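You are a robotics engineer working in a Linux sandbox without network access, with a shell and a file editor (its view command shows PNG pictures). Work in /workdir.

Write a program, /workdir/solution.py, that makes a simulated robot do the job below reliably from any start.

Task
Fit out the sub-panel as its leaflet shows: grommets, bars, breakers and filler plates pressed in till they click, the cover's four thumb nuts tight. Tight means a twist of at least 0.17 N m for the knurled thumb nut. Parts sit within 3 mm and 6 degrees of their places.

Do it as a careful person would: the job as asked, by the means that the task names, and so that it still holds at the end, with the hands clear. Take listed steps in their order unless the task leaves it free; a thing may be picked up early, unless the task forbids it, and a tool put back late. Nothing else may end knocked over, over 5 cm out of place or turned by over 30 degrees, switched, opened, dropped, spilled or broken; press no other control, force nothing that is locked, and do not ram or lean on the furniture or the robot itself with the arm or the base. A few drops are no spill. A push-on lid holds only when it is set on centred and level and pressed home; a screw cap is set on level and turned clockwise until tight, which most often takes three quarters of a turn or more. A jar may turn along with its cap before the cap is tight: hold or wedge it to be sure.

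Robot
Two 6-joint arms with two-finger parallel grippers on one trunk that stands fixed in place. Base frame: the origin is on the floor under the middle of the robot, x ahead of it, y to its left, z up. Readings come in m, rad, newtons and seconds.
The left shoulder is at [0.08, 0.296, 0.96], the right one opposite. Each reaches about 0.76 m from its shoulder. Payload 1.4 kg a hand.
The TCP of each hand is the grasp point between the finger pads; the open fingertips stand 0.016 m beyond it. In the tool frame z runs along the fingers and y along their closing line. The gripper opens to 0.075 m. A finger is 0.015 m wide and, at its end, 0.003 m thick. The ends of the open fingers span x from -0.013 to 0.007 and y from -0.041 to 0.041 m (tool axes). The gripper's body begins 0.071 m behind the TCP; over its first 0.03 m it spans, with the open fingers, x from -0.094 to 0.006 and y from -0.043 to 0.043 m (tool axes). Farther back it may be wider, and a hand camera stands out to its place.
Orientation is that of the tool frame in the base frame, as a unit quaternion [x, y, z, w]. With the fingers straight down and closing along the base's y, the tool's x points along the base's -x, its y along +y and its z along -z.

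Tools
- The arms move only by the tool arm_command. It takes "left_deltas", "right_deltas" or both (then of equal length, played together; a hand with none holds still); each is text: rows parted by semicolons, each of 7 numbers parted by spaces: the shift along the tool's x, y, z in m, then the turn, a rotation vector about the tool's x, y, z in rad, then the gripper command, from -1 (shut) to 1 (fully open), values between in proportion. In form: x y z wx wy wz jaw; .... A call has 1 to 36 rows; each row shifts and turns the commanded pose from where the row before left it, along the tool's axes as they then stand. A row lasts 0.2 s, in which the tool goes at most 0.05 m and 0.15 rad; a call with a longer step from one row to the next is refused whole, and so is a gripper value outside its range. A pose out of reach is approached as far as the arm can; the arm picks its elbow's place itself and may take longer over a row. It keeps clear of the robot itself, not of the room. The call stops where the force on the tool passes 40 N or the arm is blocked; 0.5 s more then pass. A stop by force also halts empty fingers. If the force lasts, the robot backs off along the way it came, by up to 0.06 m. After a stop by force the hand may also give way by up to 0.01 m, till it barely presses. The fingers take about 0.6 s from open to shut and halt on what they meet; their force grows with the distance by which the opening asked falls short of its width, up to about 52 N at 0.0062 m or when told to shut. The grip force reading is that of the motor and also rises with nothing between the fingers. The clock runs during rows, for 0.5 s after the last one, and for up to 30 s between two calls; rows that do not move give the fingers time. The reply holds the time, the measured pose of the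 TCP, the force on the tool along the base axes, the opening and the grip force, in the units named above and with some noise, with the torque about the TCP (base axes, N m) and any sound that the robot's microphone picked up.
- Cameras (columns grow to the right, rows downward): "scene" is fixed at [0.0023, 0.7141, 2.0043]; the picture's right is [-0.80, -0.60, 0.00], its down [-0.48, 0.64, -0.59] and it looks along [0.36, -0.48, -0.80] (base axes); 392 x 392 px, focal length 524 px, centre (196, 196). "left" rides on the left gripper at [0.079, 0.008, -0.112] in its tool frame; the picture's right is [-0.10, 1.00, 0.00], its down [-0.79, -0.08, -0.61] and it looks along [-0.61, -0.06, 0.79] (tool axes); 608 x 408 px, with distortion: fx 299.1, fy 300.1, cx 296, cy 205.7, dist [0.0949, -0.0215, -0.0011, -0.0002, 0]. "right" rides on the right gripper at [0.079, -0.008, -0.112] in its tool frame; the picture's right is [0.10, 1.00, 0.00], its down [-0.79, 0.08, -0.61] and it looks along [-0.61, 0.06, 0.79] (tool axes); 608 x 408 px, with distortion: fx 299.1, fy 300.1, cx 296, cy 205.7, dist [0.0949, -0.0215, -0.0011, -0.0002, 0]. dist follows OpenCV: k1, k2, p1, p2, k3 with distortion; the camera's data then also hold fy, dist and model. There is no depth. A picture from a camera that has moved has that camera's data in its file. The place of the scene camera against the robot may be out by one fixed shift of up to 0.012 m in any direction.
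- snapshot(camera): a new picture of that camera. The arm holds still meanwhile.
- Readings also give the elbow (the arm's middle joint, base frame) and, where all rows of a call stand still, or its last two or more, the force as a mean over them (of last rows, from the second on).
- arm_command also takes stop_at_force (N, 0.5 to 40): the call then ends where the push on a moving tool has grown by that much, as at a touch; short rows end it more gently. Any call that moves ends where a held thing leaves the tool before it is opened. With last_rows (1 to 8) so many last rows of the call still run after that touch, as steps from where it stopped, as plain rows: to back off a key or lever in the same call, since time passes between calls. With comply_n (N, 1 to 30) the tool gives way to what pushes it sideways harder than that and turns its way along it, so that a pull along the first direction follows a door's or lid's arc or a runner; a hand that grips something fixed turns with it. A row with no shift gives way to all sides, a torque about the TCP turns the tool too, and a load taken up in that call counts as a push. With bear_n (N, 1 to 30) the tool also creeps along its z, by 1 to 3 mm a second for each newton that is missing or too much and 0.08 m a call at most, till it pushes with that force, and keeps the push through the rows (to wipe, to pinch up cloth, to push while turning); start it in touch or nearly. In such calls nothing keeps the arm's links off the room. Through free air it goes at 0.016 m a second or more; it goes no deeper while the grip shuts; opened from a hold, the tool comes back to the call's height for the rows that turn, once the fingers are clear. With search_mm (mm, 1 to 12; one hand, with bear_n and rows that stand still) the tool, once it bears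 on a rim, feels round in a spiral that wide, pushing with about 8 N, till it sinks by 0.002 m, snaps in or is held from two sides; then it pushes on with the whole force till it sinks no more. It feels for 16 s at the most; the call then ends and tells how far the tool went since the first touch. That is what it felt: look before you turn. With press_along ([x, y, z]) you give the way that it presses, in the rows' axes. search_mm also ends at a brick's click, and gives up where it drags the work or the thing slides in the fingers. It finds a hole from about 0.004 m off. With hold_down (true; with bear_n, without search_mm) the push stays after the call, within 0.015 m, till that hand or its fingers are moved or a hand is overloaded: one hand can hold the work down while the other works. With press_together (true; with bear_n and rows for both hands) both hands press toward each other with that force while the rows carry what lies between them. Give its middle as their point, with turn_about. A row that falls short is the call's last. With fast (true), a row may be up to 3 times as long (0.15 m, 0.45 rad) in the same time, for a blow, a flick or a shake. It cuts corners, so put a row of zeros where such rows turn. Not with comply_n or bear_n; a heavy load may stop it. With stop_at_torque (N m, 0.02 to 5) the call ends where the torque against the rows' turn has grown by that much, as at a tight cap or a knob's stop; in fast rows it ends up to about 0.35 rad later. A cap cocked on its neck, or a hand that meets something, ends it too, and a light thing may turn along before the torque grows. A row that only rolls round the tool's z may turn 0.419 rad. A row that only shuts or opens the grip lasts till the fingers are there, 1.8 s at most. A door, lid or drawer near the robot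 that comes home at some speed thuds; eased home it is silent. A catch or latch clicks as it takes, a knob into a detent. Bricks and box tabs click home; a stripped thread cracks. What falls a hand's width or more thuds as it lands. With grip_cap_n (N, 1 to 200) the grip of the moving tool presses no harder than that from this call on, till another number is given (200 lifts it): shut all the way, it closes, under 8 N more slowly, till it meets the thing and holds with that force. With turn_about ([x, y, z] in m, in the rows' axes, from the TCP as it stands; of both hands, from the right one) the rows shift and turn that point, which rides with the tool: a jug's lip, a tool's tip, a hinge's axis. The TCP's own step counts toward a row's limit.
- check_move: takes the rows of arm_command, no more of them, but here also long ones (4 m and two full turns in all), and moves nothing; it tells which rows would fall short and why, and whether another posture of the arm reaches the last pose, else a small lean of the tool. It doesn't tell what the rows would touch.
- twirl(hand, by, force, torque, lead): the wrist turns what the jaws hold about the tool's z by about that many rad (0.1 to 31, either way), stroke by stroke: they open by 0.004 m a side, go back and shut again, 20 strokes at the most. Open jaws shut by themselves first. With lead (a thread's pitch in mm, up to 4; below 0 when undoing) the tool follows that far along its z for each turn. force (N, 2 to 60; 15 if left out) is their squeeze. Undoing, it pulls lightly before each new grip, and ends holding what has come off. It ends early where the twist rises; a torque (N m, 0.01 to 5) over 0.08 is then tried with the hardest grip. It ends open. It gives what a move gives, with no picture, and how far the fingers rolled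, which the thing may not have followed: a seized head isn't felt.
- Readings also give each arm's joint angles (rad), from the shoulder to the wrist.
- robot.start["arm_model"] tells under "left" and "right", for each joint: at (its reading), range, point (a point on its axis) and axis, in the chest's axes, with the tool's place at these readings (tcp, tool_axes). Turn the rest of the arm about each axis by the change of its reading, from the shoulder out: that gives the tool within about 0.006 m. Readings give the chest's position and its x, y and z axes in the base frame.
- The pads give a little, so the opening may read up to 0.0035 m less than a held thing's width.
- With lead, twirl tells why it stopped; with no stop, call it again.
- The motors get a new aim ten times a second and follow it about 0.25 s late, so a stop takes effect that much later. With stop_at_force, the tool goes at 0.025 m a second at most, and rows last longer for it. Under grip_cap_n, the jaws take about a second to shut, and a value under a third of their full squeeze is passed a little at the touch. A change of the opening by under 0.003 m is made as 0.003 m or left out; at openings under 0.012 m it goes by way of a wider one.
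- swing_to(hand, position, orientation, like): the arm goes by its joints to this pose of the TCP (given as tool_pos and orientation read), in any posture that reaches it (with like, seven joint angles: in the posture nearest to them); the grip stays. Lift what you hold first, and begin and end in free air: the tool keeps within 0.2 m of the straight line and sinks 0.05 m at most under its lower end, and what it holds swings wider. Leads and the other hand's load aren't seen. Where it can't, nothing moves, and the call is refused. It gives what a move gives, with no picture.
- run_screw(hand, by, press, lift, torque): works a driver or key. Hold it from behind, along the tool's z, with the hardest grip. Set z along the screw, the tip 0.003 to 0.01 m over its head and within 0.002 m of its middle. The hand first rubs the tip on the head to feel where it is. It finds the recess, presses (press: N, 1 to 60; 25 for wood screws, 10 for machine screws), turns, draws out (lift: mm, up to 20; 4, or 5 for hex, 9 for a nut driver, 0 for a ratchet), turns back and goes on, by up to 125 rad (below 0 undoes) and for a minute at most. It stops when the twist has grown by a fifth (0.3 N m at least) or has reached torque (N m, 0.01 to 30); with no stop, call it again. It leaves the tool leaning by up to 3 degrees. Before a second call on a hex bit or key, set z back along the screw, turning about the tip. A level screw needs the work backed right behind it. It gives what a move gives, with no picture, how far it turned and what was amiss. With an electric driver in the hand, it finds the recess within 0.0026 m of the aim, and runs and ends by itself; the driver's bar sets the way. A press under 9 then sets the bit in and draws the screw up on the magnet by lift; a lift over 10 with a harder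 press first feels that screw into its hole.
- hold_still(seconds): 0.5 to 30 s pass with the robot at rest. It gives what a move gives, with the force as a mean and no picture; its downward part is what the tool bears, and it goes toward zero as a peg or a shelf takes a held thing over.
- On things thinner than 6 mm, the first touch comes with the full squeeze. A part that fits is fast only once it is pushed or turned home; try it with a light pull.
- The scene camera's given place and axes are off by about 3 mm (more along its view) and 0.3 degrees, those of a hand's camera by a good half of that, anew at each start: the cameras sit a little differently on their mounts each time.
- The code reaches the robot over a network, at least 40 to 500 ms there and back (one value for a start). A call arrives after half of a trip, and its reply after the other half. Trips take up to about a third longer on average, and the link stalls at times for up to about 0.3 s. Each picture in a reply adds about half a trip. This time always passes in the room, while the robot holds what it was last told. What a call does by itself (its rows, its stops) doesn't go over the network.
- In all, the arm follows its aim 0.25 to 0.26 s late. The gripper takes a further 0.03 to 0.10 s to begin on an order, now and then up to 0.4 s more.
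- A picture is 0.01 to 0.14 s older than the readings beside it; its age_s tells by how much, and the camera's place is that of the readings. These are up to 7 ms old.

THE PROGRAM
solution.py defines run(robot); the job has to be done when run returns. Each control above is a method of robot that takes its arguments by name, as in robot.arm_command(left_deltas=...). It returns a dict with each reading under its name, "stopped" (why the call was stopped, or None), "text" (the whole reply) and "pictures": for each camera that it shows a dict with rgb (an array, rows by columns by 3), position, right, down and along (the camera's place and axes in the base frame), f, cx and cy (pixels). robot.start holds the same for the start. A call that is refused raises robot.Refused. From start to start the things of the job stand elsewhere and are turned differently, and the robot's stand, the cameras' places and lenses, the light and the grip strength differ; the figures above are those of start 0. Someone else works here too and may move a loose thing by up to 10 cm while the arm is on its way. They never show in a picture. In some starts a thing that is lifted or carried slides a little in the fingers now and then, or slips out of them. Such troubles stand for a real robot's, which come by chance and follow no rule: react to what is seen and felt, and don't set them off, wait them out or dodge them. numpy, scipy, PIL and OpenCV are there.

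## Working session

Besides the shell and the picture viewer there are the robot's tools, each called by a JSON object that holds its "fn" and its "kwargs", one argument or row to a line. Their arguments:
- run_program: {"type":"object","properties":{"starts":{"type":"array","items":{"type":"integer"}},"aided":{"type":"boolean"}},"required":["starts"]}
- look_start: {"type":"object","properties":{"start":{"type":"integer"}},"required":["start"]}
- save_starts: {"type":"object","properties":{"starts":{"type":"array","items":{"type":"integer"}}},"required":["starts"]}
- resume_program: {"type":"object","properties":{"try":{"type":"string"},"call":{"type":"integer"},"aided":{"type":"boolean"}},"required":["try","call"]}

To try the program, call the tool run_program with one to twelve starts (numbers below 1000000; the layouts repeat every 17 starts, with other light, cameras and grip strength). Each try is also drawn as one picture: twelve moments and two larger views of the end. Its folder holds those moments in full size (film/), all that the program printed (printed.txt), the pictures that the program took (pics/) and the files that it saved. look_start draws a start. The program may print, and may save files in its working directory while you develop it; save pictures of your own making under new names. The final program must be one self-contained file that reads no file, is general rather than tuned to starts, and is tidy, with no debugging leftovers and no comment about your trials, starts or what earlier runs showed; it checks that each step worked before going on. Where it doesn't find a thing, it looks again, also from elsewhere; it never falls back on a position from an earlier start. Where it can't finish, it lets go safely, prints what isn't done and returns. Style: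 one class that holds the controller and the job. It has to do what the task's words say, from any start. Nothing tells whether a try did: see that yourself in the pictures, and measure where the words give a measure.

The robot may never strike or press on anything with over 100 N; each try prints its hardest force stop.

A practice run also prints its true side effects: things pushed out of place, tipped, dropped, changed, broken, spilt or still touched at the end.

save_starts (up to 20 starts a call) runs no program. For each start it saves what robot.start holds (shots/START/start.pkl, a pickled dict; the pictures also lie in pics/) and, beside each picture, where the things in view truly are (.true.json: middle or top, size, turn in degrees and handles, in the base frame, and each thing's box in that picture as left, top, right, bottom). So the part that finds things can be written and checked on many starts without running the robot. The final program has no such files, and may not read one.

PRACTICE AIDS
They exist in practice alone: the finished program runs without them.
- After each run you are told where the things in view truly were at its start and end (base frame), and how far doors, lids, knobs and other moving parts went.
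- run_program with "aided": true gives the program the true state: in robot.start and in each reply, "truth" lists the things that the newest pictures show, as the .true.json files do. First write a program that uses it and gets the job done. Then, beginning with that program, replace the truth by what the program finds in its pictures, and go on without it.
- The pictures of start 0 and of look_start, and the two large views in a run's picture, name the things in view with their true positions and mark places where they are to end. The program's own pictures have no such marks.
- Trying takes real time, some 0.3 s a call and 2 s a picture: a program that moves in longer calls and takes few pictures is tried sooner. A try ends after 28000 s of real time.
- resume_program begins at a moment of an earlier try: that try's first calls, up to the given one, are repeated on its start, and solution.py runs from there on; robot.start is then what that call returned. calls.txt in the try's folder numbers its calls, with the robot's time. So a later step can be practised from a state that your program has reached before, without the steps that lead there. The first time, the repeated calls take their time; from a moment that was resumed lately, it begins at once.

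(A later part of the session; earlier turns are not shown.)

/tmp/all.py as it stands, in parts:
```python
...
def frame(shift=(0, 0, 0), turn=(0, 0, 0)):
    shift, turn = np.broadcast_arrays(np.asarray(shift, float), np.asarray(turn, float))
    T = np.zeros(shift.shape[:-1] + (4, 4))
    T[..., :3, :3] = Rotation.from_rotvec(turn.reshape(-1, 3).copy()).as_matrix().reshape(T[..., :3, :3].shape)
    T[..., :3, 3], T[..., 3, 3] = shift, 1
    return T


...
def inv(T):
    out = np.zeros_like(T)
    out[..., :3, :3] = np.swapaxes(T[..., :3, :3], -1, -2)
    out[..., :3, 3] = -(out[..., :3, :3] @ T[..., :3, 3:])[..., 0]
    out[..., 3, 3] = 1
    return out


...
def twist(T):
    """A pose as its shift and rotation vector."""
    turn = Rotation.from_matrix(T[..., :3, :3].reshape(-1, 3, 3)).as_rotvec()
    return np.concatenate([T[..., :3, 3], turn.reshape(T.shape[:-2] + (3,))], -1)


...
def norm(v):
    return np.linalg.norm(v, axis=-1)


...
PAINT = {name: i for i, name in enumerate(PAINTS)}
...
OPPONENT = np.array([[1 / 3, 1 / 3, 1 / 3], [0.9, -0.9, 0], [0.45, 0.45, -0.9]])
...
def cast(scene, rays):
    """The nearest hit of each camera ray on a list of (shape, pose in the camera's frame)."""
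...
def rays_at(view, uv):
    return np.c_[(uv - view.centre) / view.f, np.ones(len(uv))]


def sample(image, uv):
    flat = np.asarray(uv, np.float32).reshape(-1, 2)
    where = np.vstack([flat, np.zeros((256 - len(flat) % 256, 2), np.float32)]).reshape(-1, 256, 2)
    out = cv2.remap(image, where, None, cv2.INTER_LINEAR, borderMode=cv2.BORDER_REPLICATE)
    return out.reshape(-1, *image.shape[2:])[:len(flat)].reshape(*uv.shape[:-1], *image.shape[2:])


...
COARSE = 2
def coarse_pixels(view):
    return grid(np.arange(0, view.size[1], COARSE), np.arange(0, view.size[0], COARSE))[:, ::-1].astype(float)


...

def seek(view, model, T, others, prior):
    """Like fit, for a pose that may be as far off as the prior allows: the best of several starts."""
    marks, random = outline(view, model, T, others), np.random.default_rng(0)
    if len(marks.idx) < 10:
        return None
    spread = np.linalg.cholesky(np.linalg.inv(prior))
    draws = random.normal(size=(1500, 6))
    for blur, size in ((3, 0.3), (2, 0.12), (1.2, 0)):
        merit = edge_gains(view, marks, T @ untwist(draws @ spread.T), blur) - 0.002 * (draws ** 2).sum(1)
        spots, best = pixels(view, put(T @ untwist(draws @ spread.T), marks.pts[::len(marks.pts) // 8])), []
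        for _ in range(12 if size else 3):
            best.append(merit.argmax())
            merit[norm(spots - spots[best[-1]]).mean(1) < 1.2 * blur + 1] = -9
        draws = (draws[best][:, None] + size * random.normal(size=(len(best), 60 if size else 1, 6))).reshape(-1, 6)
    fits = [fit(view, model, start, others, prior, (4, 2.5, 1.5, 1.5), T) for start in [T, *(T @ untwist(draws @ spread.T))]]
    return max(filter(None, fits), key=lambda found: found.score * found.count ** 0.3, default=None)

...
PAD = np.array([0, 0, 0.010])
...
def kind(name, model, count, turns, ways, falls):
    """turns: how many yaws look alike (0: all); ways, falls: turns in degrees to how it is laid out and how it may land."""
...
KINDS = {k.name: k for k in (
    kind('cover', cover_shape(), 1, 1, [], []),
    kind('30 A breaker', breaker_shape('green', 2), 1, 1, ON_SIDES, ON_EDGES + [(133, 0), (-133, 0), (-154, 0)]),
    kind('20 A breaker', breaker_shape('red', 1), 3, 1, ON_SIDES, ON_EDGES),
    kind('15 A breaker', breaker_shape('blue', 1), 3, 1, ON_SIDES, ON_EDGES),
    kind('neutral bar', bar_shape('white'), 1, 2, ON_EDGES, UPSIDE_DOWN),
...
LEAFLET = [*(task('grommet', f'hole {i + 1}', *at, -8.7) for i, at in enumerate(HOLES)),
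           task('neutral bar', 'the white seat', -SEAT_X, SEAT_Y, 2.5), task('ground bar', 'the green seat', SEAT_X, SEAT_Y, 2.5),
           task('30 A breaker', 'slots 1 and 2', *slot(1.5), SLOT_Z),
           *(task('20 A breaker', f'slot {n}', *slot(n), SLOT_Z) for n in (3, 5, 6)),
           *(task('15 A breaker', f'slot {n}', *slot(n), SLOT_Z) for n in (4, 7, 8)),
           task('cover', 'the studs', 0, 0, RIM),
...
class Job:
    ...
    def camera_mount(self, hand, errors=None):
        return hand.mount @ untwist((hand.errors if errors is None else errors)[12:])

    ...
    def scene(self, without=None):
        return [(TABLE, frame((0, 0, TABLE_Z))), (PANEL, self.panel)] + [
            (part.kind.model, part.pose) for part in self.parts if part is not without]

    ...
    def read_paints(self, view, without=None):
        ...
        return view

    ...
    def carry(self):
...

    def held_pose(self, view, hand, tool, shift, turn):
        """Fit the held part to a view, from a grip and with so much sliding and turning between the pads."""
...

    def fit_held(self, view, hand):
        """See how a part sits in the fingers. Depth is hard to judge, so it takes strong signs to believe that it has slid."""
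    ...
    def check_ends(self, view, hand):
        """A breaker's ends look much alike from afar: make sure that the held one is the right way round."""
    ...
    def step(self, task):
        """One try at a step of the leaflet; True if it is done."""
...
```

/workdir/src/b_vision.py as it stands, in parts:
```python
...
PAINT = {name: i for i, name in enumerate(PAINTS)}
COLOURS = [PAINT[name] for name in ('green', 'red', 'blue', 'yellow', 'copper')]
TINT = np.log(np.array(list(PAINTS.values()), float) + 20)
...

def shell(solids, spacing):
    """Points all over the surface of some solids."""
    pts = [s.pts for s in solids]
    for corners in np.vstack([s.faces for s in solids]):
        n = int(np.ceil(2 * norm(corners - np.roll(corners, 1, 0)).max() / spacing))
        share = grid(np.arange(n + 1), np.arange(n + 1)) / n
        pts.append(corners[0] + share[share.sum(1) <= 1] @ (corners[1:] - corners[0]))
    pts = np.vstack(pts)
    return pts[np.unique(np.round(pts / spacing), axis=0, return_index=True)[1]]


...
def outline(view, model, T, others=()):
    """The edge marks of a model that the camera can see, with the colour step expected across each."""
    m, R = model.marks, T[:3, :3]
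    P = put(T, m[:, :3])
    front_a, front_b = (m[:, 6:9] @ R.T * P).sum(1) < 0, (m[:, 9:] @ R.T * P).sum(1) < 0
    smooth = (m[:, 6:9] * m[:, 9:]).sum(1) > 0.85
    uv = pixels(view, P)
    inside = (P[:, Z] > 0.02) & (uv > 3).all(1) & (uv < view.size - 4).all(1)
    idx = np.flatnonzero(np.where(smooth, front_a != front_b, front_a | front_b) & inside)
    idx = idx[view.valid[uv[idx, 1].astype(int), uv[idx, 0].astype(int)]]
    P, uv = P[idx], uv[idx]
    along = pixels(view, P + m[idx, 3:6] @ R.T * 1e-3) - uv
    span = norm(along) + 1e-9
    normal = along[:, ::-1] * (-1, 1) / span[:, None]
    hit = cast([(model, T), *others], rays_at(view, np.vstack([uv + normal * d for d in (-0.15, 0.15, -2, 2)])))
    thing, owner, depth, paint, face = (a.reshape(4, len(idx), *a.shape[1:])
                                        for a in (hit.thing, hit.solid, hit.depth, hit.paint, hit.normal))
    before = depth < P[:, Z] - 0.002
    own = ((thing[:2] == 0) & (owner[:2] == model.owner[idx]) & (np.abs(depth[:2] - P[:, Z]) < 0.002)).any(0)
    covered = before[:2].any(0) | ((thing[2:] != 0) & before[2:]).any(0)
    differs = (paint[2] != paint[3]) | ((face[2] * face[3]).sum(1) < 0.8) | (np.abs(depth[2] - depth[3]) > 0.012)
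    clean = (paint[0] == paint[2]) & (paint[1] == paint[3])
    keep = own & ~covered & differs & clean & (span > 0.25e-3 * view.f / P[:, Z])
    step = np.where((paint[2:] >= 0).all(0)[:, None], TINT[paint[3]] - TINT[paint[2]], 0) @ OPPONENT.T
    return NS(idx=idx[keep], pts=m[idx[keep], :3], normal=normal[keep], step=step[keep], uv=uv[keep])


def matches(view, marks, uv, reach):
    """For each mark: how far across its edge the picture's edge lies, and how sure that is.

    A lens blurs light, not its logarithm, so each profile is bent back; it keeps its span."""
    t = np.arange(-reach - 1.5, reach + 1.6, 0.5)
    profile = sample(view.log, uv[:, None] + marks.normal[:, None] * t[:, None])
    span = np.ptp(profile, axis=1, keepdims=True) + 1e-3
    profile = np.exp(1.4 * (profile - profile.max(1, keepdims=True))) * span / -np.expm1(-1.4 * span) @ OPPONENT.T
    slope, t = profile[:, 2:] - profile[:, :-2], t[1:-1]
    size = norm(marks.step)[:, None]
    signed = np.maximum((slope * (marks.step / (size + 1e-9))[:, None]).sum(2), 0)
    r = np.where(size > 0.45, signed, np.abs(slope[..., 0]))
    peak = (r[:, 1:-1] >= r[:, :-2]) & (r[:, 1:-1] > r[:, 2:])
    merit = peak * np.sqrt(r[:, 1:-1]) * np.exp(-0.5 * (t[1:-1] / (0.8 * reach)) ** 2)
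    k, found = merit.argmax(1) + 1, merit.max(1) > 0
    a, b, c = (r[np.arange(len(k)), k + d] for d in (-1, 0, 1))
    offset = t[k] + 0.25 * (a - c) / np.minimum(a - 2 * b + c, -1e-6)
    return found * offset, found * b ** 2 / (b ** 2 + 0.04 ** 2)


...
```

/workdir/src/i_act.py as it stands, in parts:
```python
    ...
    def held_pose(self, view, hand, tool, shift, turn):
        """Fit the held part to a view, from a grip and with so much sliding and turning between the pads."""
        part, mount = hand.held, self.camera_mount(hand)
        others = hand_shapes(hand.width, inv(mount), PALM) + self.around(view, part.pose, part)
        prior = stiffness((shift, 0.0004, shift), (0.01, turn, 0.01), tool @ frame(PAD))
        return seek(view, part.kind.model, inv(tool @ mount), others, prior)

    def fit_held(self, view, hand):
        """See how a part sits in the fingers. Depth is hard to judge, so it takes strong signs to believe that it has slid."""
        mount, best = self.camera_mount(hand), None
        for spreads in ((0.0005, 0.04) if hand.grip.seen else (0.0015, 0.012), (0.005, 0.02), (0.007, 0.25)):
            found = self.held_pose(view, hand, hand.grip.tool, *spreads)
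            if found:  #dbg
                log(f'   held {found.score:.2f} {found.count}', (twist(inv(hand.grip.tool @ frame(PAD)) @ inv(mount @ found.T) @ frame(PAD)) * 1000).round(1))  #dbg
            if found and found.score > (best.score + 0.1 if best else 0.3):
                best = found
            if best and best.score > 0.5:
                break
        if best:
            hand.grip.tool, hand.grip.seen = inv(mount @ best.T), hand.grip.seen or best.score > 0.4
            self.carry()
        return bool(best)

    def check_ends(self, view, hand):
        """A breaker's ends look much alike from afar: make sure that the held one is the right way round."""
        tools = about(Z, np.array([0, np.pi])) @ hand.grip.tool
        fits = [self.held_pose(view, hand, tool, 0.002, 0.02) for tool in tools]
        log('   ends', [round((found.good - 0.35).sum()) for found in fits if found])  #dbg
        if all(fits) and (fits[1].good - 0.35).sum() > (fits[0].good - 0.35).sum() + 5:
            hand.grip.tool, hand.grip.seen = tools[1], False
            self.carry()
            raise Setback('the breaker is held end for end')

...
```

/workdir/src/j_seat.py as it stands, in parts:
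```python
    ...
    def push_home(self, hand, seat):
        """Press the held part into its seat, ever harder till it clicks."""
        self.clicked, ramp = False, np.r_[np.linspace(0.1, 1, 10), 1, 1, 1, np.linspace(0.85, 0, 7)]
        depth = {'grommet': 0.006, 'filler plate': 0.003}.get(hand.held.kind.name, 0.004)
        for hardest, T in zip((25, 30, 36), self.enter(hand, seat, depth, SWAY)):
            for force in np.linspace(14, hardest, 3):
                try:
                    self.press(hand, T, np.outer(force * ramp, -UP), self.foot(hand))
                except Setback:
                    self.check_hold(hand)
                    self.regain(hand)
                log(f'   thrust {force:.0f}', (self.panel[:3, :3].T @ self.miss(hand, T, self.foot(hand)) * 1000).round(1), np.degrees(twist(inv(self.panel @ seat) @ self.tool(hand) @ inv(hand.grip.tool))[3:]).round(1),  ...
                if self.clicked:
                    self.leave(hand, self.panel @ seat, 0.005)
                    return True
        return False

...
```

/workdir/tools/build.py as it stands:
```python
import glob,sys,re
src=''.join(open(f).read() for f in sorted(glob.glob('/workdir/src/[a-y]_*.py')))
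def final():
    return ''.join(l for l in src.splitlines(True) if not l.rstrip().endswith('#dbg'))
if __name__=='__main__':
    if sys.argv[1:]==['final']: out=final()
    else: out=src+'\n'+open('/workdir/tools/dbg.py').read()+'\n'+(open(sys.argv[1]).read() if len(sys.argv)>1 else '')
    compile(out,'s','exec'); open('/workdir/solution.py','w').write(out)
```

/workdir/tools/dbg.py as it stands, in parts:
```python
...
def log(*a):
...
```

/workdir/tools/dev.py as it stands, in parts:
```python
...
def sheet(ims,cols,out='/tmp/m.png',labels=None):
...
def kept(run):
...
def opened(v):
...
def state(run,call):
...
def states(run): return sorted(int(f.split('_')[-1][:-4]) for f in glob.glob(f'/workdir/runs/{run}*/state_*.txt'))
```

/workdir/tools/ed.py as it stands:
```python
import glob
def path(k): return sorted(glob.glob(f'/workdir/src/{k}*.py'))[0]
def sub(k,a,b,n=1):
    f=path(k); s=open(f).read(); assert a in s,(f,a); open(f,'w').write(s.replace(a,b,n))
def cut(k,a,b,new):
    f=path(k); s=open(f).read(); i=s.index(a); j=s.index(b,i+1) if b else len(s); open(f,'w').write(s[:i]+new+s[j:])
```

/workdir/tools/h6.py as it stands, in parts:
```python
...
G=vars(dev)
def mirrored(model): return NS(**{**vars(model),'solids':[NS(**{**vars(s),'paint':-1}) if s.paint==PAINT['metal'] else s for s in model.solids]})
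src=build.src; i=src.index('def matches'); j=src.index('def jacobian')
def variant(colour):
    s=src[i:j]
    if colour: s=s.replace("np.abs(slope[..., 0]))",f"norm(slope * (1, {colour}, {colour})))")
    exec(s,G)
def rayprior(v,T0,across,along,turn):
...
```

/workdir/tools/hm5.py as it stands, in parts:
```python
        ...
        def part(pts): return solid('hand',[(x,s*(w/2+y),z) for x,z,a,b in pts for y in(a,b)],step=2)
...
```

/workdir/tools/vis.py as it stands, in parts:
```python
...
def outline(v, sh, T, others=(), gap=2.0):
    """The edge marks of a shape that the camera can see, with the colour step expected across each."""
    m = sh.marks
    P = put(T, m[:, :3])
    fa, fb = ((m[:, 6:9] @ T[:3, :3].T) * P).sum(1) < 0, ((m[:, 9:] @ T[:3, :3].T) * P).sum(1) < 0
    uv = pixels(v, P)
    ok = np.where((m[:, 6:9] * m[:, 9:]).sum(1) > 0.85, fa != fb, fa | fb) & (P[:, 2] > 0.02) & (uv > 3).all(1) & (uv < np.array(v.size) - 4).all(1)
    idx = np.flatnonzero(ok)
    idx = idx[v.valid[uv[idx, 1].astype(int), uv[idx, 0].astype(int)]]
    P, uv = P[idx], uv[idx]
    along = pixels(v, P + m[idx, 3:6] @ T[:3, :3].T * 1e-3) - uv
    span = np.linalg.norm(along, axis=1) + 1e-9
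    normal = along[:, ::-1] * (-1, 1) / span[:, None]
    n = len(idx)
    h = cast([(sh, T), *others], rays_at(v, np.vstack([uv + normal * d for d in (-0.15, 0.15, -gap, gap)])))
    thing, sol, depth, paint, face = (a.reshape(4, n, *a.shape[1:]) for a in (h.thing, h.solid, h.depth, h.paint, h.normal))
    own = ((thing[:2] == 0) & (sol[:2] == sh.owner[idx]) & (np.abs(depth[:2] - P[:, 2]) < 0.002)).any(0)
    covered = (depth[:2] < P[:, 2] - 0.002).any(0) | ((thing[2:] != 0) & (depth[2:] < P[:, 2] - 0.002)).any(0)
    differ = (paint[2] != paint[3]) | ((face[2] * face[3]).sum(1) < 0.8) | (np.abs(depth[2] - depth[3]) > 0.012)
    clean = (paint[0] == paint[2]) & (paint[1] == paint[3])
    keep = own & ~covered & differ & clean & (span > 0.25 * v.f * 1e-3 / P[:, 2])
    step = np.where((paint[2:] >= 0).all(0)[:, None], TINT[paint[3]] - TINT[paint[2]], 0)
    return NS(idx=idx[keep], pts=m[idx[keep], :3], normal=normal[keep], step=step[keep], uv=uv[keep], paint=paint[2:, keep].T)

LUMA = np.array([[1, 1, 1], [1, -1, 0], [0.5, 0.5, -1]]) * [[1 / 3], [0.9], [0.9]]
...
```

View /tmp/m.png

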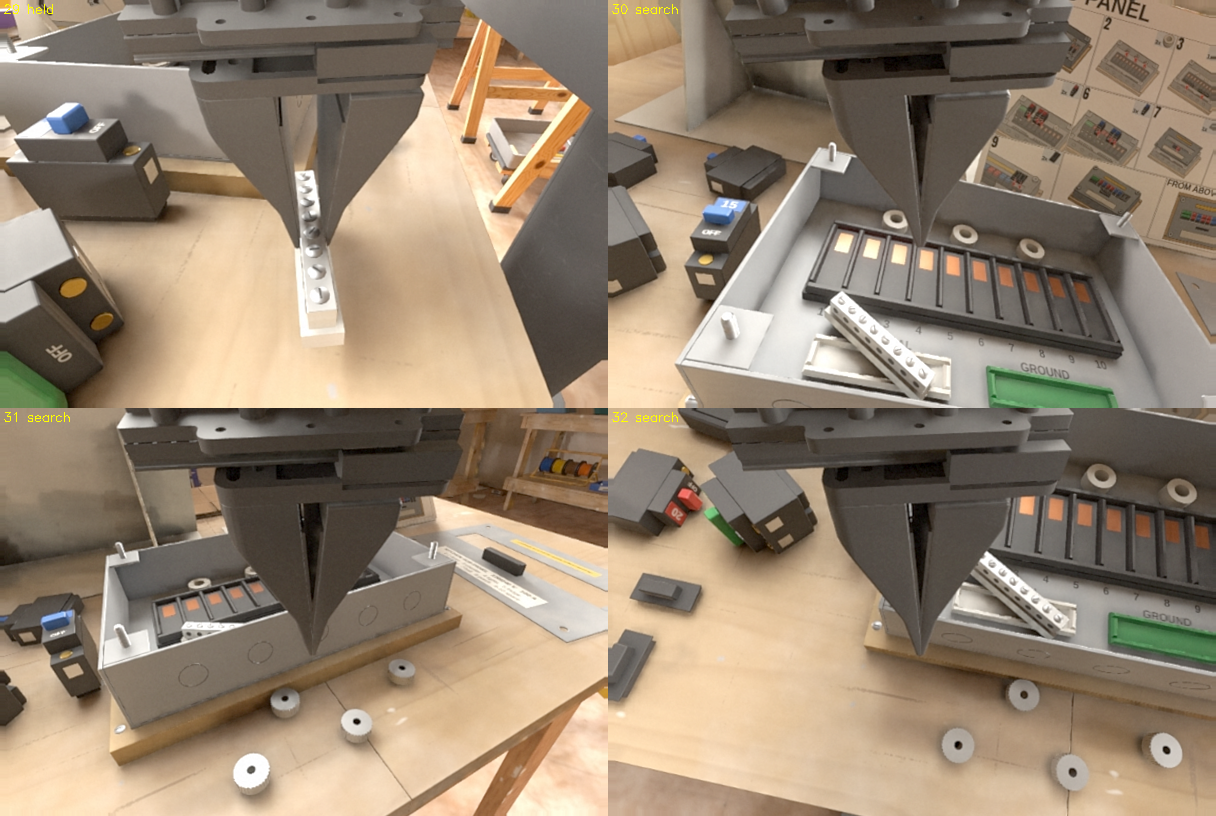

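```bash
cd /workdir/tools; cat > /tmp/e.py <<'EOF'
from ed import *
# mirrored metal
sub('b',"""def shell(solids, spacing):""","""def mirrored(model):
    \"\"\"Close to the hand, bare metal mirrors it and may show any colour.\"\"\"
    return NS(**{**vars(model), 'solids': [NS(**{**vars(s), 'paint': ANY}) if s.paint == PAINT['metal'] else s for s in model.solids]})


def shell(solids, spacing):""")
sub('b',"COLOURS = [","ANY = -2\nCOLOURS = [")
sub('b',"step=step[keep], uv=uv[keep])","step=step[keep], uv=uv[keep],\n              vague=(paint[2:] == ANY).any(0)[keep])")
sub('b',"signed, np.abs(slope[..., 0]))\n    peak","signed, np.where(marks.vague[:, None], norm(slope), np.abs(slope[..., 0])))\n    peak")
sub('i_act',"return seek(view, part.kind.model, inv(tool @ mount), others, prior)","return seek(view, mirrored(part.kind.model), inv(tool @ mount), others, prior)")
cut('i_act',"    def fit_held(","    def check_ends(",'''    def fit_held(self, view, hand):
        """See how a part sits in the fingers; False if the view tells against it. Depth is hard to judge,
        so it takes strong signs to believe that it has slid."""
        mount, best = self.camera_mount(hand), None
        for spreads in ((0.0005, 0.04) if hand.grip.seen else (0.0015, 0.012), (0.005, 0.02), (0.007, 0.25)):
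            found = self.held_pose(view, hand, hand.grip.tool, *spreads)
            if found:  #dbg
                log(f'   held {found.score:.2f} {found.count}', (twist(inv(hand.grip.tool @ frame(PAD)) @ inv(mount @ found.T) @ frame(PAD)) * 1000).round(1))  #dbg
            if found and found.score > (best.score + 0.17 if best else 0):
                best = found
            if best and best.score > 0.55:
                break
        if best and best.score > 0.3:
            hand.grip.tool, hand.grip.seen = inv(mount @ best.T), hand.grip.seen or best.score > 0.4
            self.carry()
        return not best or best.score > 0.22

''')
sub('j',"'filler plate': 0.003}.get(hand.held.kind.name, 0.004)","}.get(hand.held.kind.name, 0.004)")
sub('j',"depth = {'grommet': 0.006, }.get(hand.held.kind.name, 0.004)","depth = 0.006 if hand.held.kind.name == 'grommet' else 0.004")
EOF
PYTHONPATH=. python3 /tmp/e.py; cat clumsy.py; cd ..; for r in 041_start37 041_start42 041_start45 032_start11; do echo $r; grep -n -i -E "left the tool|left the fingers|DROP|clumsy" runs/$r/log.txt | cut -c1-120 | head; done
```

```text
CLUMSY=[(0.481,-0.184),(0.464,0.018),(0.473,-0.026)]; OTHERS=[(0.559,-0.084),(0.52,-0.032),(0.431,-0.025),(0.474,-0.083),(0.36,-0.136)]
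_travel=Job.travel
def _drop(s,hand,where):
    log('DROPTEST',where,hand.held.kind.name,s.tool(hand)[:3,3].round(3))
    hand.jaw=min(1,2*(hand.width+0.02)/FULL_OPENING-1); s.command(hand,np.zeros((3,6))); hand.jaw=-1; s.command(hand,np.zeros((5,6))); s.check_hold(hand)
def travel(s,hand,goal):
    on=hand.held and not s.other(hand).held and hand.held.kind.name!='cover' and s.mishaps==0 and norm(s.panel[:2,3]-CLUMSY).min()<norm(s.panel[:2,3]-OTHERS).min()
    r=np.random.default_rng(_n[0]).uniform()
    over=lambda: gaps([(PANEL,s.panel)],(s.tool(hand)[:3,3]*(1,1,0)+(0,0,0.75))[None],0.05)[0]<0.03
    if on and r<0.22 and not over():
        s.slide(hand,s.tool(hand,s.raised(hand,s.tool(hand),0.3*r))); _drop(s,hand,'early')
    _travel(s,hand,goal)
    if on and r>0.8 and (not over() or hand.held.kind.name in('thumb nut','filler plate')): _drop(s,hand,'late')
Job.travel=travel
041_start37
244:[234 546]    reply: stopped in row 6 (left hand): the held thing left the tool; the comman  
245:[234 546] SETBACK the green seat stopped in row 6 (left hand): the held thing left the tool; the commanded pose is n
333:[312 728] DROPTEST early 30 A breaker [0.344 0.039 0.964]
336:[314 731] SETBACK slots 1 and 2 the part has left the fingers
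605:[485 1405] DROPTEST early 20 A breaker [0.495 0.289 0.8  ]
607:[487 1408] SETBACK slot 3 the part has left the fingers
689:[581 1600] DROPTEST early 20 A breaker [0.351 0.067 0.983]
692:[583 1604] SETBACK slot 5 the part has left the fingers
1107:[939 2736] DROPTEST late 15 A breaker [0.391 0.108 0.813]
1109:[941 2740] SETBACK slot 7 the part has left the fingers
041_start42
544:[444 1099] DROPTEST early 20 A breaker [0.277 0.156 0.863]
547:[446 1102] SETBACK slot 3 the part has left the fingers
909:[734 1903] DROPTEST early 15 A breaker [ 0.276 -0.008  0.96 ]
913:[736 1906] SETBACK slot 4 the part has left the fingers
041_start45
111:[117 262] DROPTEST early grommet [0.459 0.308 0.851]
113:[119 266] SETBACK hole 2 the part has left the fingers
326:[444 884] DROPTEST early neutral bar [0.522 0.509 0.794]
328:[446 887] SETBACK the white seat the part has left the fingers
412:[520 1039] DROPTEST early ground bar [ 0.287 -0.014  1.   ]
415:[522 1043] SETBACK the green seat the part has left the fingers
577:[693 1344] DROPTEST early 20 A breaker [0.536 0.418 0.847]
579:[695 1347] SETBACK slot 5 the part has left the fingers
664:[769 1485] DROPTEST late 20 A breaker [0.284 0.003 0.972]
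667:[771 1488] SETBACK slot 6 the part has left the fingers
032_start11
193:[261 417]    reply: stopped in row 7 (left hand): the held thing left the tool; the comman  
194:[261 417] SETBACK the white seat stopped in row 7 (left hand): the held thing left the tool; the commanded pose is n
463:[571 927]    reply: stopped in row 1 (right hand): the held thing left the tool; the comma thud 
464:[571 927] SETBACK slot 6 stopped in row 1 (right hand): the held thing left the tool; the commanded pose is now the 
```

```bash
cd /workdir; for f in runs/0{29,3,4}*_start*/log.txt; do n=$(grep -c "reply.*held thing left" $f); t=$(grep -c "closed " $f); [ $t -gt 3 ] && echo -n "$(basename $(dirname $f)):$n/$t "; done; echo; grep -H "SETBACK.*held thing left" runs/0*/log.txt | sed 's/runs.//; s/.log.txt//' | cut -c1-100
```

```text
031_start6:0/4 032_start10:1/39 032_start11:2/25 032_start6:0/31 032_start8:2/33 037_start29:0/27 037_start30:0/28 037_start31:0/18 037_start32:1/30 037_start33:0/4 037_start35:0/17 037_start36:0/31 037_start39:1/19 038_start23:0/24 038_start29:0/31 038_start31:1/21 038_start32:0/28 038_start33:0/33 038_start35:1/35 038_start36:0/28 038_start39:1/32 041_start34:1/28 041_start37:1/26 041_start40:0/23 041_start42:0/20 041_start43:0/32 041_start45:0/36 041_start47:1/32 041_start48:0/28 042_start51:0/30 042_start54:0/30 042_start55:0/31 042_start57:0/32 042_start58:1/29 042_start59:1/26 042_start60:0/30 042_start65:0/39 
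032_start10:[1101 2366] SETBACK slot 7 stopped in row 13 (left hand): the held thing left the tool; 
032_start11:[261 417] SETBACK the white seat stopped in row 7 (left hand): the held thing left the t
032_start11:[571 927] SETBACK slot 6 stopped in row 1 (right hand): the held thing left the tool; th
037_start32:[1739 3283] SETBACK slot 7 stopped in row 5 (left hand): the held thing left the tool; t
037_start39:[1017 2118] SETBACK slot 6 stopped in row 16 (left hand): the held thing left the tool; 
038_start31:[609 1603] SETBACK slot 4 stopped in row 8 (left hand): the held thing left the tool; th
041_start37:[234 546] SETBACK the green seat stopped in row 6 (left hand): the held thing left the t
041_start47:[457 1042] SETBACK slot 6 stopped in row 7 (right hand): the held thing left the tool; t
042_start59:[177 392] SETBACK the white seat stopped in row 16 (left hand): the held thing left the 
```

```bash
cd /workdir; cat tools/dbg.py | head -90; cat src/c_models.py | sed -n 1,50p
```

```text
import pickle as _pickle, time as _time
np.set_printoptions(suppress=True,linewidth=200)
_out=None; _rec=None; _n=[0,0.0]
def log(*a):
    global _out
    _out=_out or open('log.txt','w'); print('[%d %.0f]'%tuple(_n),*a,file=_out,flush=True)
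class Recorder:
    def __init__(s,robot):
        s.r=robot; s.Refused=robot.Refused; s.start=robot.start; s.f=open('rec.pkl','wb'); s.keep('start',{},robot.start)
    def keep(s,name,k,r):
        _pickle.dump((name,k,{a:({c:{x:y for x,y in p.items() if x!='rgb'} for c,p in b.items()} if a=='pictures' else b) for a,b in r.items()}),s.f); s.f.flush()
        _n[1]=r.get('time',_n[1])
    def __getattr__(s,name):
        def call(**k):
            if _n[1]>6000: raise SystemError('out of time')
            r=getattr(s.r,name)(**k); _n[0]+=1; s.keep(name,k,r); return r
        return call
_views=[]
def keep(J,view,tag):
    name=lambda p:p.kind.name
    _pickle.dump(dict(call=_n[0],tag=tag,hand=view.hand.name,pose=view.pose,f=view.f,centre=view.centre,rgb=cv2.imencode('.png',view.rgb)[1],valid=np.packbits(view.valid),whole=np.packbits(view.whole),panel=J.panel,
        parts=[(name(p),p.pose) for p in J.parts],mount=J.camera_mount(view.hand),hands=[(h.name,J.tool(h),h.width,[i for i,p in enumerate(J.parts) if p is h.held]) for h in J.hands]),open('views.pkl','ab'))
    log('   view',len(_views),tag); _views.append(0)
import io as _io, base64 as _b64, zlib as _zlib
def _statics():
    out={}
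    for n,k in KINDS.items():
        out['k'+n]=k
        for i,r in enumerate(k.rests): out['r%d'%i+n]=r
    for i,t in enumerate(LEAFLET): out['t%d'%i]=t
    return out
def checkpoint(J,tag=''):
    ids={id(v):k for k,v in _statics().items()}
    class P(_pickle.Pickler):
        def persistent_id(s,o): return ids.get(id(o))
    b=_io.BytesIO(); P(b).dump({k:v for k,v in vars(J).items() if k not in('robot','reading','views')})
    open(f'state_{_n[0]}.txt','w').write(_b64.b64encode(_zlib.compress(b.getvalue())).decode()); log('CHECKPOINT',_n[0],tag)
def restore(robot,blob,n=0):
    S=_statics()
    class U(_pickle.Unpickler):
        def persistent_load(s,k): return S[k]
    J=Job.__new__(Job); vars(J).update(U(_io.BytesIO(_zlib.decompress(_b64.b64decode(blob)))).load()); J.robot=robot; J.reading=robot.start if robot else None; J.views=[]; _n[0]=n
    return J
# ---------------------------------------------------------------- the things of the job

TABLE_Z = 0.74
PANEL_HEIGHT = 22
PITCH, SLOT_Y, SLOT_Z = 26.23, 17.8, 10
HOLES = [(-75, 81), (0, 81), (75, 81)]
SEAT_X, SEAT_Y = 65, -64.1
STUDS = [(-147.2, -87.35), (147.2, 87.35), (147.2, -87.35), (-147.2, 87.35)]
RIM = 61.6


def ridge(axis, at, width, span, **options):
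    """A rib or rail of the slots, at a place along an axis."""
    pts = [(at + s * half, t, z) for s in (-1, 1) for t in span for half, z in ((width / 2, SLOT_Z), (width / 2, 14.7), (0.9, 16.3))]
    return solid('black', np.array(pts)[:, [axis, 1 - axis, Z]], step=6, **options)


def panel_shape():
    """x runs to the right, y to the back, z up from the panel's floor."""
    solids = [box('steel', 330, 210, (-3.2, 0), step=8), box('board', 360, 236, (-PANEL_HEIGHT, -3.2), step=8),
              box('black', 271.6, (-22.6, 58.8), (0, SLOT_Z), step=5)]
    for s, paint in ((-1, 'white'), (1, 'green')):
        solids += [box('steel', (s * 162.5, s * 165), 210, (0, RIM), step=6), box('steel', 330, (s * 102.5, s * 105), (0, RIM), step=6),
                   ridge(Y, SLOT_Y + s * 36.6, 6, (-133, 133)),
                   box(paint, (s * SEAT_X - 50, s * SEAT_X + 50), (SEAT_Y - 13.1, SEAT_Y + 13.1), (0, 7.8), top=0.9, step=4)]
    for x, y in STUDS:
        solids += [box('steel', np.sign(x) * np.array([132.3, 165]), np.sign(y) * np.array([72.4, 105]), (RIM - 1.9, RIM), step=3),
                   rod('metal', (x, y), 5, (RIM, RIM + 18.1), sides=12)]
    solids += [rod('hole', at, 22.2, (0, 0.1), sides=24) for at in HOLES]
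    solids += [ridge(X, k * PITCH, 5.3, (SLOT_Y - 36, SLOT_Y + 36), edges=abs(k) == 5) for k in range(-5, 6)]
    for x in np.arange(-4.5, 5) * PITCH:
        solids.append(box('copper', (x - 6, x + 6), (25, 46.9), (SLOT_Z, SLOT_Z + 0.1), step=3))
    return shape(solids)


def finger_solids(side):
    """One finger in the tool's frame, with its pad on y = 0; rows are x, z and its inner and outer y."""
    pieces = [[(-5.7, 15, 0, 2.2), (6.6, 15, 0, 2.2), (7.9, -14, 0, 6.6), (-27, -14, 0, 6.6)],
              [(7.9, -14, 0, 6.6), (-27, -14, 0, 6.6), (8, -55, 2.9, 23.5), (-50, -55, 0, 23.5), (-46, -35, 0, 14)],
              [(8.5, -55, 2, 24), (-76, -46, 0, 24), (-60, -42, 0, 21), (9, -68, 2, 24), (-97, -68, 0, 24), (-97, -60, 0, 24)],
              [(-5.7, 15, 0, 2.2), (-27, -14, 0, 6.6), (-32.6, -14, 0, 7.5), (-46, -35, 0, 14), (-52, -35, 0, 14)]]
    return [solid('hand', [(x, side * y, z) for x, z, *ys in rows for y in ys], step=2, edges=i < 2)
            for i, rows in enumerate(pieces)]


PANEL = panel_shape()
FINGERS = {side: shape(finger_solids(side)) for side in (-1, 1)}
PALM = shape([box('hand', (-94, 9), 92, (-101, -57), edges=False), rod('hand', (-44, 0), 58, (-165, -101), edges=False)])
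TABLE = shape([box('wood', 2000, 2000, (-20, 0), edges=False)])
TRUNK = shape([box('hand', (-200, 161), 810, (793, 858)), box('hand', (-200, 110), 810, (0, 880)),
```

```bash
cd /workdir; for x in "037_start32 1730 1790" "037_start39 1005 1060" "038_start31 600 650" "041_start37 225 270" "041_start47 448 500"; do echo "== $x"; tools/sg $x | cut -c1-260 | head -7; done; ls runs/*/views.pkl | wc -l; ls runs/03[2-9]*/views.pkl | head -30 | tr '\n' ' '
```

```text
== 037_start32 1730 1790
1738 hand over left d1 v0.28
1739 SETBACK slot 7 stopped in row 5 (left hand): the held thing left the tool; the commanded pose is now the measured one | FORGET 15 A (.376 .25) v206 | SEARCH 3 | found 15 A (.378 .25) 0.48 42425
1747 pick 15 A left d1 v0.20 >hand over (.378 .25)
1757 hand over left d1 v0.28 | seat right d0 v0.97
== 037_start39 1005 1060
found ground bar (.297 .127) 0.59 5324
1009 SETBACK slot 6 no 20 A within reach | SEARCH 12
1017 SETBACK slot 6 stopped in row 16 (left hand): the held thing left the tool; the commanded pose is now the measured one
1018 SETBACK slot 6 no 20 A within reach | SEARCH 12 | found cover (.471 -.508) 0.60 253689 | found 15 A (.657 .312) 0.63 29995 | found 15 A (.51 .089) 0.56 23736 | found 15 A (.423 .154) 0.62 23257 | found filler plate (.474 .386) 0.69 13859 | found filler pl
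1048 SETBACK slot 6 no 20 A within reach | SEARCH 12
== 038_start31 600 650
609 SETBACK slot 4 stopped in row 8 (left hand): the held thing left the tool; the commanded pose is now the measured one | FORGET 15 A (.428 .299) v134 | SEARCH 3 | found 15 A (.428 .297) 0.61 73512
617 pick 15 A left d1 v0.14 >hand over (.428 .297)
625 hand over left d1 v0.21 | seat right d0 v0.73 | ends [39, 5]
== 041_start37 225 270
226 pick ground bar left d1 v0.47 >hand over ease 0.87 (.415 .293)
234 SETBACK the green seat stopped in row 6 (left hand): the held thing left the tool; the commanded pose is now the measure | FORGET ground bar (.417 .294) v42 | SEARCH 3 | found ground bar (.411 .296) 0.61 27935
242 pick ground bar left d1 v0.43 >hand over ease 0.87 (.411 .296)
250 hand over left d1 v0.56 | seat right d0 v0.98
== 041_start47 448 500
457 SETBACK slot 6 stopped in row 7 (right hand): the held thing left the tool; the commanded pose is now the measured one | FORGET 20 A (.307 -.022) v | SEARCH 3 | found 20 A (.319 -.021) 0.57 33808
466 pick 20 A left d1 v0.03 >hand over ease 0.89 (.319 -.021)
478 hand over left d1 v0.04 | seat right d0 v0.80 | ends [46, 17] | ends [50, 12]
67
runs/032_start10/views.pkl runs/032_start11/views.pkl runs/032_start6/views.pkl runs/032_start8/views.pkl runs/033_start8/views.pkl runs/034_start17/views.pkl runs/034_start18/views.pkl runs/034_start19/views.pkl runs/034_start20/views.pkl runs/034_start21/views.pkl runs/034_start22/views.pkl runs/034_start23/views.pkl runs/034_start24/views.pkl runs/034_start25/views.pkl runs/034_start26/views.pkl runs/034_start27/views.pkl runs/034_start28/views.pkl runs/037_start29/views.pkl runs/037_start30/views.pkl runs/037_start31/views.pkl runs/037_start32/views.pkl runs/037_start33/views.pkl runs/037_start35/views.pkl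 runs/037_start36/views.pkl runs/037_start39/views.pkl runs/038_start23/views.pkl runs/038_start29/views.pkl runs/038_start31/views.pkl runs/038_start32/views.pkl runs/038_start33/views.pkl 
```

```bash
cd /workdir/tools; cat d11.py; cat par; sed -n 1,75p ../src/a_geom.py
```

```text
# detector test over all surveys (16 views), with the current calibration code
from c1 import *
from d1 import compare,tkind,NAMES
RUNS=[r.split('/')[-1] for p in('034','037','041') for r in sorted(glob.glob(f'/workdir/runs/{p}_*'))]
def truths(run,n):
    out=[];c=0
    for name,k,r in records(run):
        c+=name=='snapshot'
        if c>n: break
        for t in r.get('truth',[]):
            if (t['name'] in NAMES or t['name'] in KINDS) and not any(o['name']==t['name'] and norm(np.subtract(o['centre'],t['centre']))<0.005 for o in out): out.append(t)
    return out
def data(run,n=16):
    J,V=survey_views(run,n); f=f'/workdir/data/cal4_{run}_{n}.pkl'
    for h in J.hands: h.wood=wood_tone([v for v in V[:10] if v.hand is h])
    if os.path.exists(f): J.panel,J.hands[0].errors,J.hands[1].errors,TR=pickle.load(open(f,'rb'))
    else:
        J.survey_panel(V[:10])
        for v in V[10:]:
            c=len(J.sightings); J.check_panel(J.locate(v))
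            if len(J.sightings)>c: J.calibrate()
        TR=truths(run,n); pickle.dump((J.panel,J.hands[0].errors,J.hands[1].errors,TR),open(f,'wb'))
    for v in V: J.locate(v)
    return J,V,TR
if __name__=='__main__':
  for run in eval(sys.argv[1]):
    J,V,TR=data(run); t=time.time()
    J.find_parts(V); out,err=compare(J,TR)
    print(run[9:],'%.0fs'%(time.time()-t),len(J.parts),'/',len(TR),'err %.1f %.1f'%(np.mean(err),np.max(err)),*['%.2f/%.0f'%(min([p.score for p in J.parts if p.kind in f],default=0),min([p.merit for p in J.parts if p.kind in f],default=0)) for f in FAMILIES],[k.name for k in KINDS.values() if J.missing(k)] or '',flush=True)
    for o in out[:5]: print('    ',o)
#!/bin/bash
# par script listA listB [args]
export OMP_NUM_THREADS=1 OPENBLAS_NUM_THREADS=1; cd /workdir/tools
timeout ${TO:-560} python3 -u $1 "$2" $4 $5 > /tmp/a.txt 2>&1 & timeout ${TO:-560} python3 -u $1 "$3" $4 $5 > /tmp/b.txt 2>&1; wait; cat /tmp/a.txt /tmp/b.txt
"""Fit out the sub-panel: grommets, bars, breakers, cover, thumb nuts and filler plates.

Everything is found by fitting solid models to the hand cameras' pictures. The panel also serves as the
target on which the arms' readings are calibrated. Poses are 4 x 4 matrices in metres; models are drawn in mm.
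"""
from contextlib import suppress
from functools import lru_cache
from types import SimpleNamespace as NS

import cv2
import numpy as np
from scipy.spatial import ConvexHull
from scipy.spatial.transform import Rotation

# ---------------------------------------------------------------- poses

X, Y, Z = 0, 1, 2
UP = np.array([0.0, 0.0, 1.0])
QUARTER = np.pi / 2


def frame(shift=(0, 0, 0), turn=(0, 0, 0)):
    shift, turn = np.broadcast_arrays(np.asarray(shift, float), np.asarray(turn, float))
    T = np.zeros(shift.shape[:-1] + (4, 4))
    T[..., :3, :3] = Rotation.from_rotvec(turn.reshape(-1, 3).copy()).as_matrix().reshape(T[..., :3, :3].shape)
    T[..., :3, 3], T[..., 3, 3] = shift, 1
    return T


def about(axis, angle):
    angle = np.asarray(angle, float)
    T = np.zeros(angle.shape + (4, 4))
    i, j = (axis + 1) % 3, (axis + 2) % 3
    T[..., axis, axis] = T[..., 3, 3] = 1
    T[..., i, i] = T[..., j, j] = np.cos(angle)
    T[..., j, i] = np.sin(angle)
    T[..., i, j] = -T[..., j, i]
    return T


def inv(T):
    out = np.zeros_like(T)
    out[..., :3, :3] = np.swapaxes(T[..., :3, :3], -1, -2)
    out[..., :3, 3] = -(out[..., :3, :3] @ T[..., :3, 3:])[..., 0]
    out[..., 3, 3] = 1
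    return out


def put(T, points):
    """Points (n, 3) carried by one pose or by each of a stack of poses; one point by one pose."""
    points = np.asarray(points, float)
    shift = T[..., :3, 3] if points.ndim == 1 else T[..., None, :3, 3]
    return points @ np.swapaxes(T[..., :3, :3], -1, -2) + shift


def twist(T):
    """A pose as its shift and rotation vector."""
    turn = Rotation.from_matrix(T[..., :3, :3].reshape(-1, 3, 3)).as_rotvec()
    return np.concatenate([T[..., :3, 3], turn.reshape(T.shape[:-2] + (3,))], -1)


def untwist(v):
    return frame(v[..., :3], v[..., 3:])


def flat_poses(rows, height):
    """Level poses from rows of x, y and yaw."""
    T = about(Z, rows[..., 2])
    T[..., :2, 3], T[..., Z, 3] = rows[..., :2], height
    return T


def lifted(T, height):
    return frame(np.multiply.outer(height, UP)) @ T
```

```bash
cd /workdir; for x in "032_start11 571 620" "041_start37 939 975" "041_start42 734 790" "041_start45 767 820"; do set -- $x; echo "== $x"; awk -F'[][ ]' -v a=$2 -v b=$3 '$2>=a && $2<=b' runs/$1/log.txt | grep -E "view|found|SETBACK" | sed 's/  */ /g' | cut -c1-60 | tr '\n' '|' | cut -c1-700; echo; done
```

```text
== 032_start11 571 620
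[571 927] SETBACK slot 6 stopped in row 1 (right hand): the |[575 936] view 63 search|[577 940] view 64 search|[580 947] view 65 search|[580 947] found 20 A breaker [ 0.182 -0.103 0.752] 0.38 1821|[580 947] SETBACK slot 6 no 20 A breaker within reach|[582 953] view 66 search|[584 956] view 67 search|[586 958] view 68 search|[589 964] view 69 search|[591 966] view 70 search|[593 969] view 71 search|[596 974] view 72 search|[598 980] view 73 search|[601 988] view 74 search|[604 994] view 75 search|[606 999] view 76 search|[609 1007] view 77 search|[609 1007] found cover [ 0.406 -0.336 0.751] 0.64 503872|[609 1007] found 15 A breaker [0.444 0.237 0.752] 0.61 39934|[609 1007] found 15 A breaker 

== 041_start37 939 975
[941 2740] SETBACK slot 7 the part has left the fingers|[943 2746] view 226 search|[945 2751] view 227 search|[948 2765] view 228 search|[948 2765] found 15 A breaker [0.452 0.106 0.752] 0.55 34956|[948 2765] found 15 A breaker [0.369 0.116 0.752] 0.51 30404|[948 2765] found 20 A breaker [0.354 0.035 0.752] 0.58 22454|[948 2765] found thumb nut [0.371 0.165 0.748] 0.66 858|[951 2783] view 229 inspect|[959 2795] view 230 held|[963 2810] view 231 offer|[971 2822] SETBACK slot 7 the other hand missed the part|

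== 041_start42 734 790
[736 1906] SETBACK slot 4 the part has left the fingers|[738 1911] view 186 search|[740 1915] view 187 search|[742 1919] view 188 search|[745 1937] view 189 inspect|[757 1954] view 190 held|[761 1968] view 191 offer|[769 1982] view 192 taken|[773 1994] view 193 offer|[782 2009] view 194 taken|[784 2016] view 195 hover|[789 2021] view 196 hover|

== 041_start45 767 820
[768 1477] view 101 held|[771 1488] SETBACK slot 6 the part has left the fingers|[773 1493] view 102 search|[775 1497] view 103 search|[777 1503] view 104 search|[777 1503] SETBACK slot 6 no 20 A breaker within reach|[780 1515] view 105 search|[783 1524] view 106 search|[786 1532] view 107 search|[788 1536] view 108 search|[790 1542] view 109 search|[793 1551] view 110 search|[796 1561] view 111 search|[798 1565] view 112 search|[801 1577] view 113 search|[803 1582] view 114 search|[805 1586] view 115 search|[807 1590] view 116 search|[807 1590] found 15 A breaker [0.445 0.235 0.752] 0.52 52260|[807 1590] found 15 A breaker [0.58 0.29 0.778] 0.54 17819|[807 1590] found 15 A breaker [0.62 0.3
```

```bash
cd /workdir/tools; cat > /tmp/e.py <<'EOF'
from ed import *
sub('b',"def seek(view,",'''def stray_edges(view, things):
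    """A view's edges that these things do not account for, as vectors at twice their angle: crossing edges cancel."""
    hit = cast([(model, inv(view.pose) @ T) for model, T in things], rays_at(view, coarse_pixels(view)))
    faces = np.c_[hit.paint, hit.normal, 30 * hit.depth].reshape(*view.depth.shape, -1)
    known = cv2.resize(cv2.morphologyEx(faces, cv2.MORPH_GRADIENT, np.ones((3, 3))).max(-1), view.size) > 0.5
    du, dv = np.gradient(view.log @ OPPONENT.T, axis=(1, 0))
    doubled = ((du + 1j * dv) ** 2).sum(-1)
    thin = cv2.Canny(np.int16(1000 * du), np.int16(1000 * dv), 10, 20, L2gradient=True) > 0
    doubled *= (thin & view.valid & ~known) / (np.abs(doubled) + 0.03 ** 2)
    return np.dstack([doubled.real, doubled.imag]).astype(np.float32)


def edge_votes(view, edges, marks, poses):
    """For each pose: how many pixels of these edges run along the marks that face the camera."""
    T, marks = (inv(view.pose) @ poses).astype(np.float32), marks.astype(np.float32)
    P, D, eye = T[:, :3, :3] @ marks[:, :3].T + T[:, :3, 3:], T[:, :3, :3] @ marks[:, 3:6].T, inv(T)[:, :3, 3]
    depth = np.maximum(P[:, 2:], 0.01)
    rays = P[:, :2] / depth
    (u, v), (du, dv) = (rays * view.f + view.centre[:, None]).swapaxes(0, 1), ((D[:, :2] - rays * D[:, 2:]) / depth).swapaxes(0, 1)
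    found = sample(edges, np.dstack([u, v]))
    facing = np.any([eye @ normals.T > (marks[:, :3] * normals).sum(1) for normals in (marks[:, 6:9], marks[:, 9:])], 0)
    facing &= depth[:, 0] < sample(view.depth, np.dstack([u, v]) / COARSE) + 0.003
    return (facing * (found[..., 0] * (dv ** 2 - du ** 2) - found[..., 1] * 2 * du * dv) / (np.hypot(du, dv) + 1e-6)).sum(1) * view.f


def seek(view,''')
EOF
PYTHONPATH=. python3 /tmp/e.py
cat > u1.py <<'EOF'
# lost-part finder tests
from dev import *
class H(NS): pass
def case(run,call,idx,name):
    J=state(run,max(s for s in states(run) if s<=call)); V=kept(run); V=[opened(V[i]) for i in idx]
    J.parts=[NS(kind=KINDS[n],pose=T,fitted=False) for n,T in V[0].parts]; J.panel=V[-1].panel
    for p in J.parts: p.fitted=any(t.kind is p.kind and norm((J.panel@t.seat-p.pose)[:3,3])<0.004 for t in LEAFLET)
    for h in J.hands: h.held=None
    for v in V: v.hand=next(h for h in J.hands if h.name==v.hand)
    J.locate=lambda v:v; J.mishaps=1
    for v in V: J.read_paints(v)
    return J,V,KINDS[name]
CASES={'bar':('042_start59',177,[30,31,32],'neutral bar',(.404,.043)),'g51':('042_start51',0,[50,51,52],'grommet',(.732,.108)),'g60':('042_start60',0,[38,39,40],'grommet',(.659,.164))}
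if __name__=='__main__':
    ims=[]
    for k,(run,call,idx,name,spot) in CASES.items():
        if not call: call=kept(run)[idx[0]].call
        J,V,kind=case(run,call,idx,name)
        for v in V[:2]:
            t=time.time(); e=stray_edges(v,J.scene()); print(time.time()-t)
            g=(v.rgb*0.45).astype(np.uint8); m=norm(e).clip(0,1); g[...,1]=np.maximum(g[...,1],m*255); ims.append(np.ascontiguousarray(g[::-1,::-1,::-1]))
    sheet(ims,2)
EOF
python3 u1.py
```

```text
0.08584427833557129
0.07570886611938477
0.07306647300720215
0.08143854141235352
0.0916144847869873
0.06908249855041504
```

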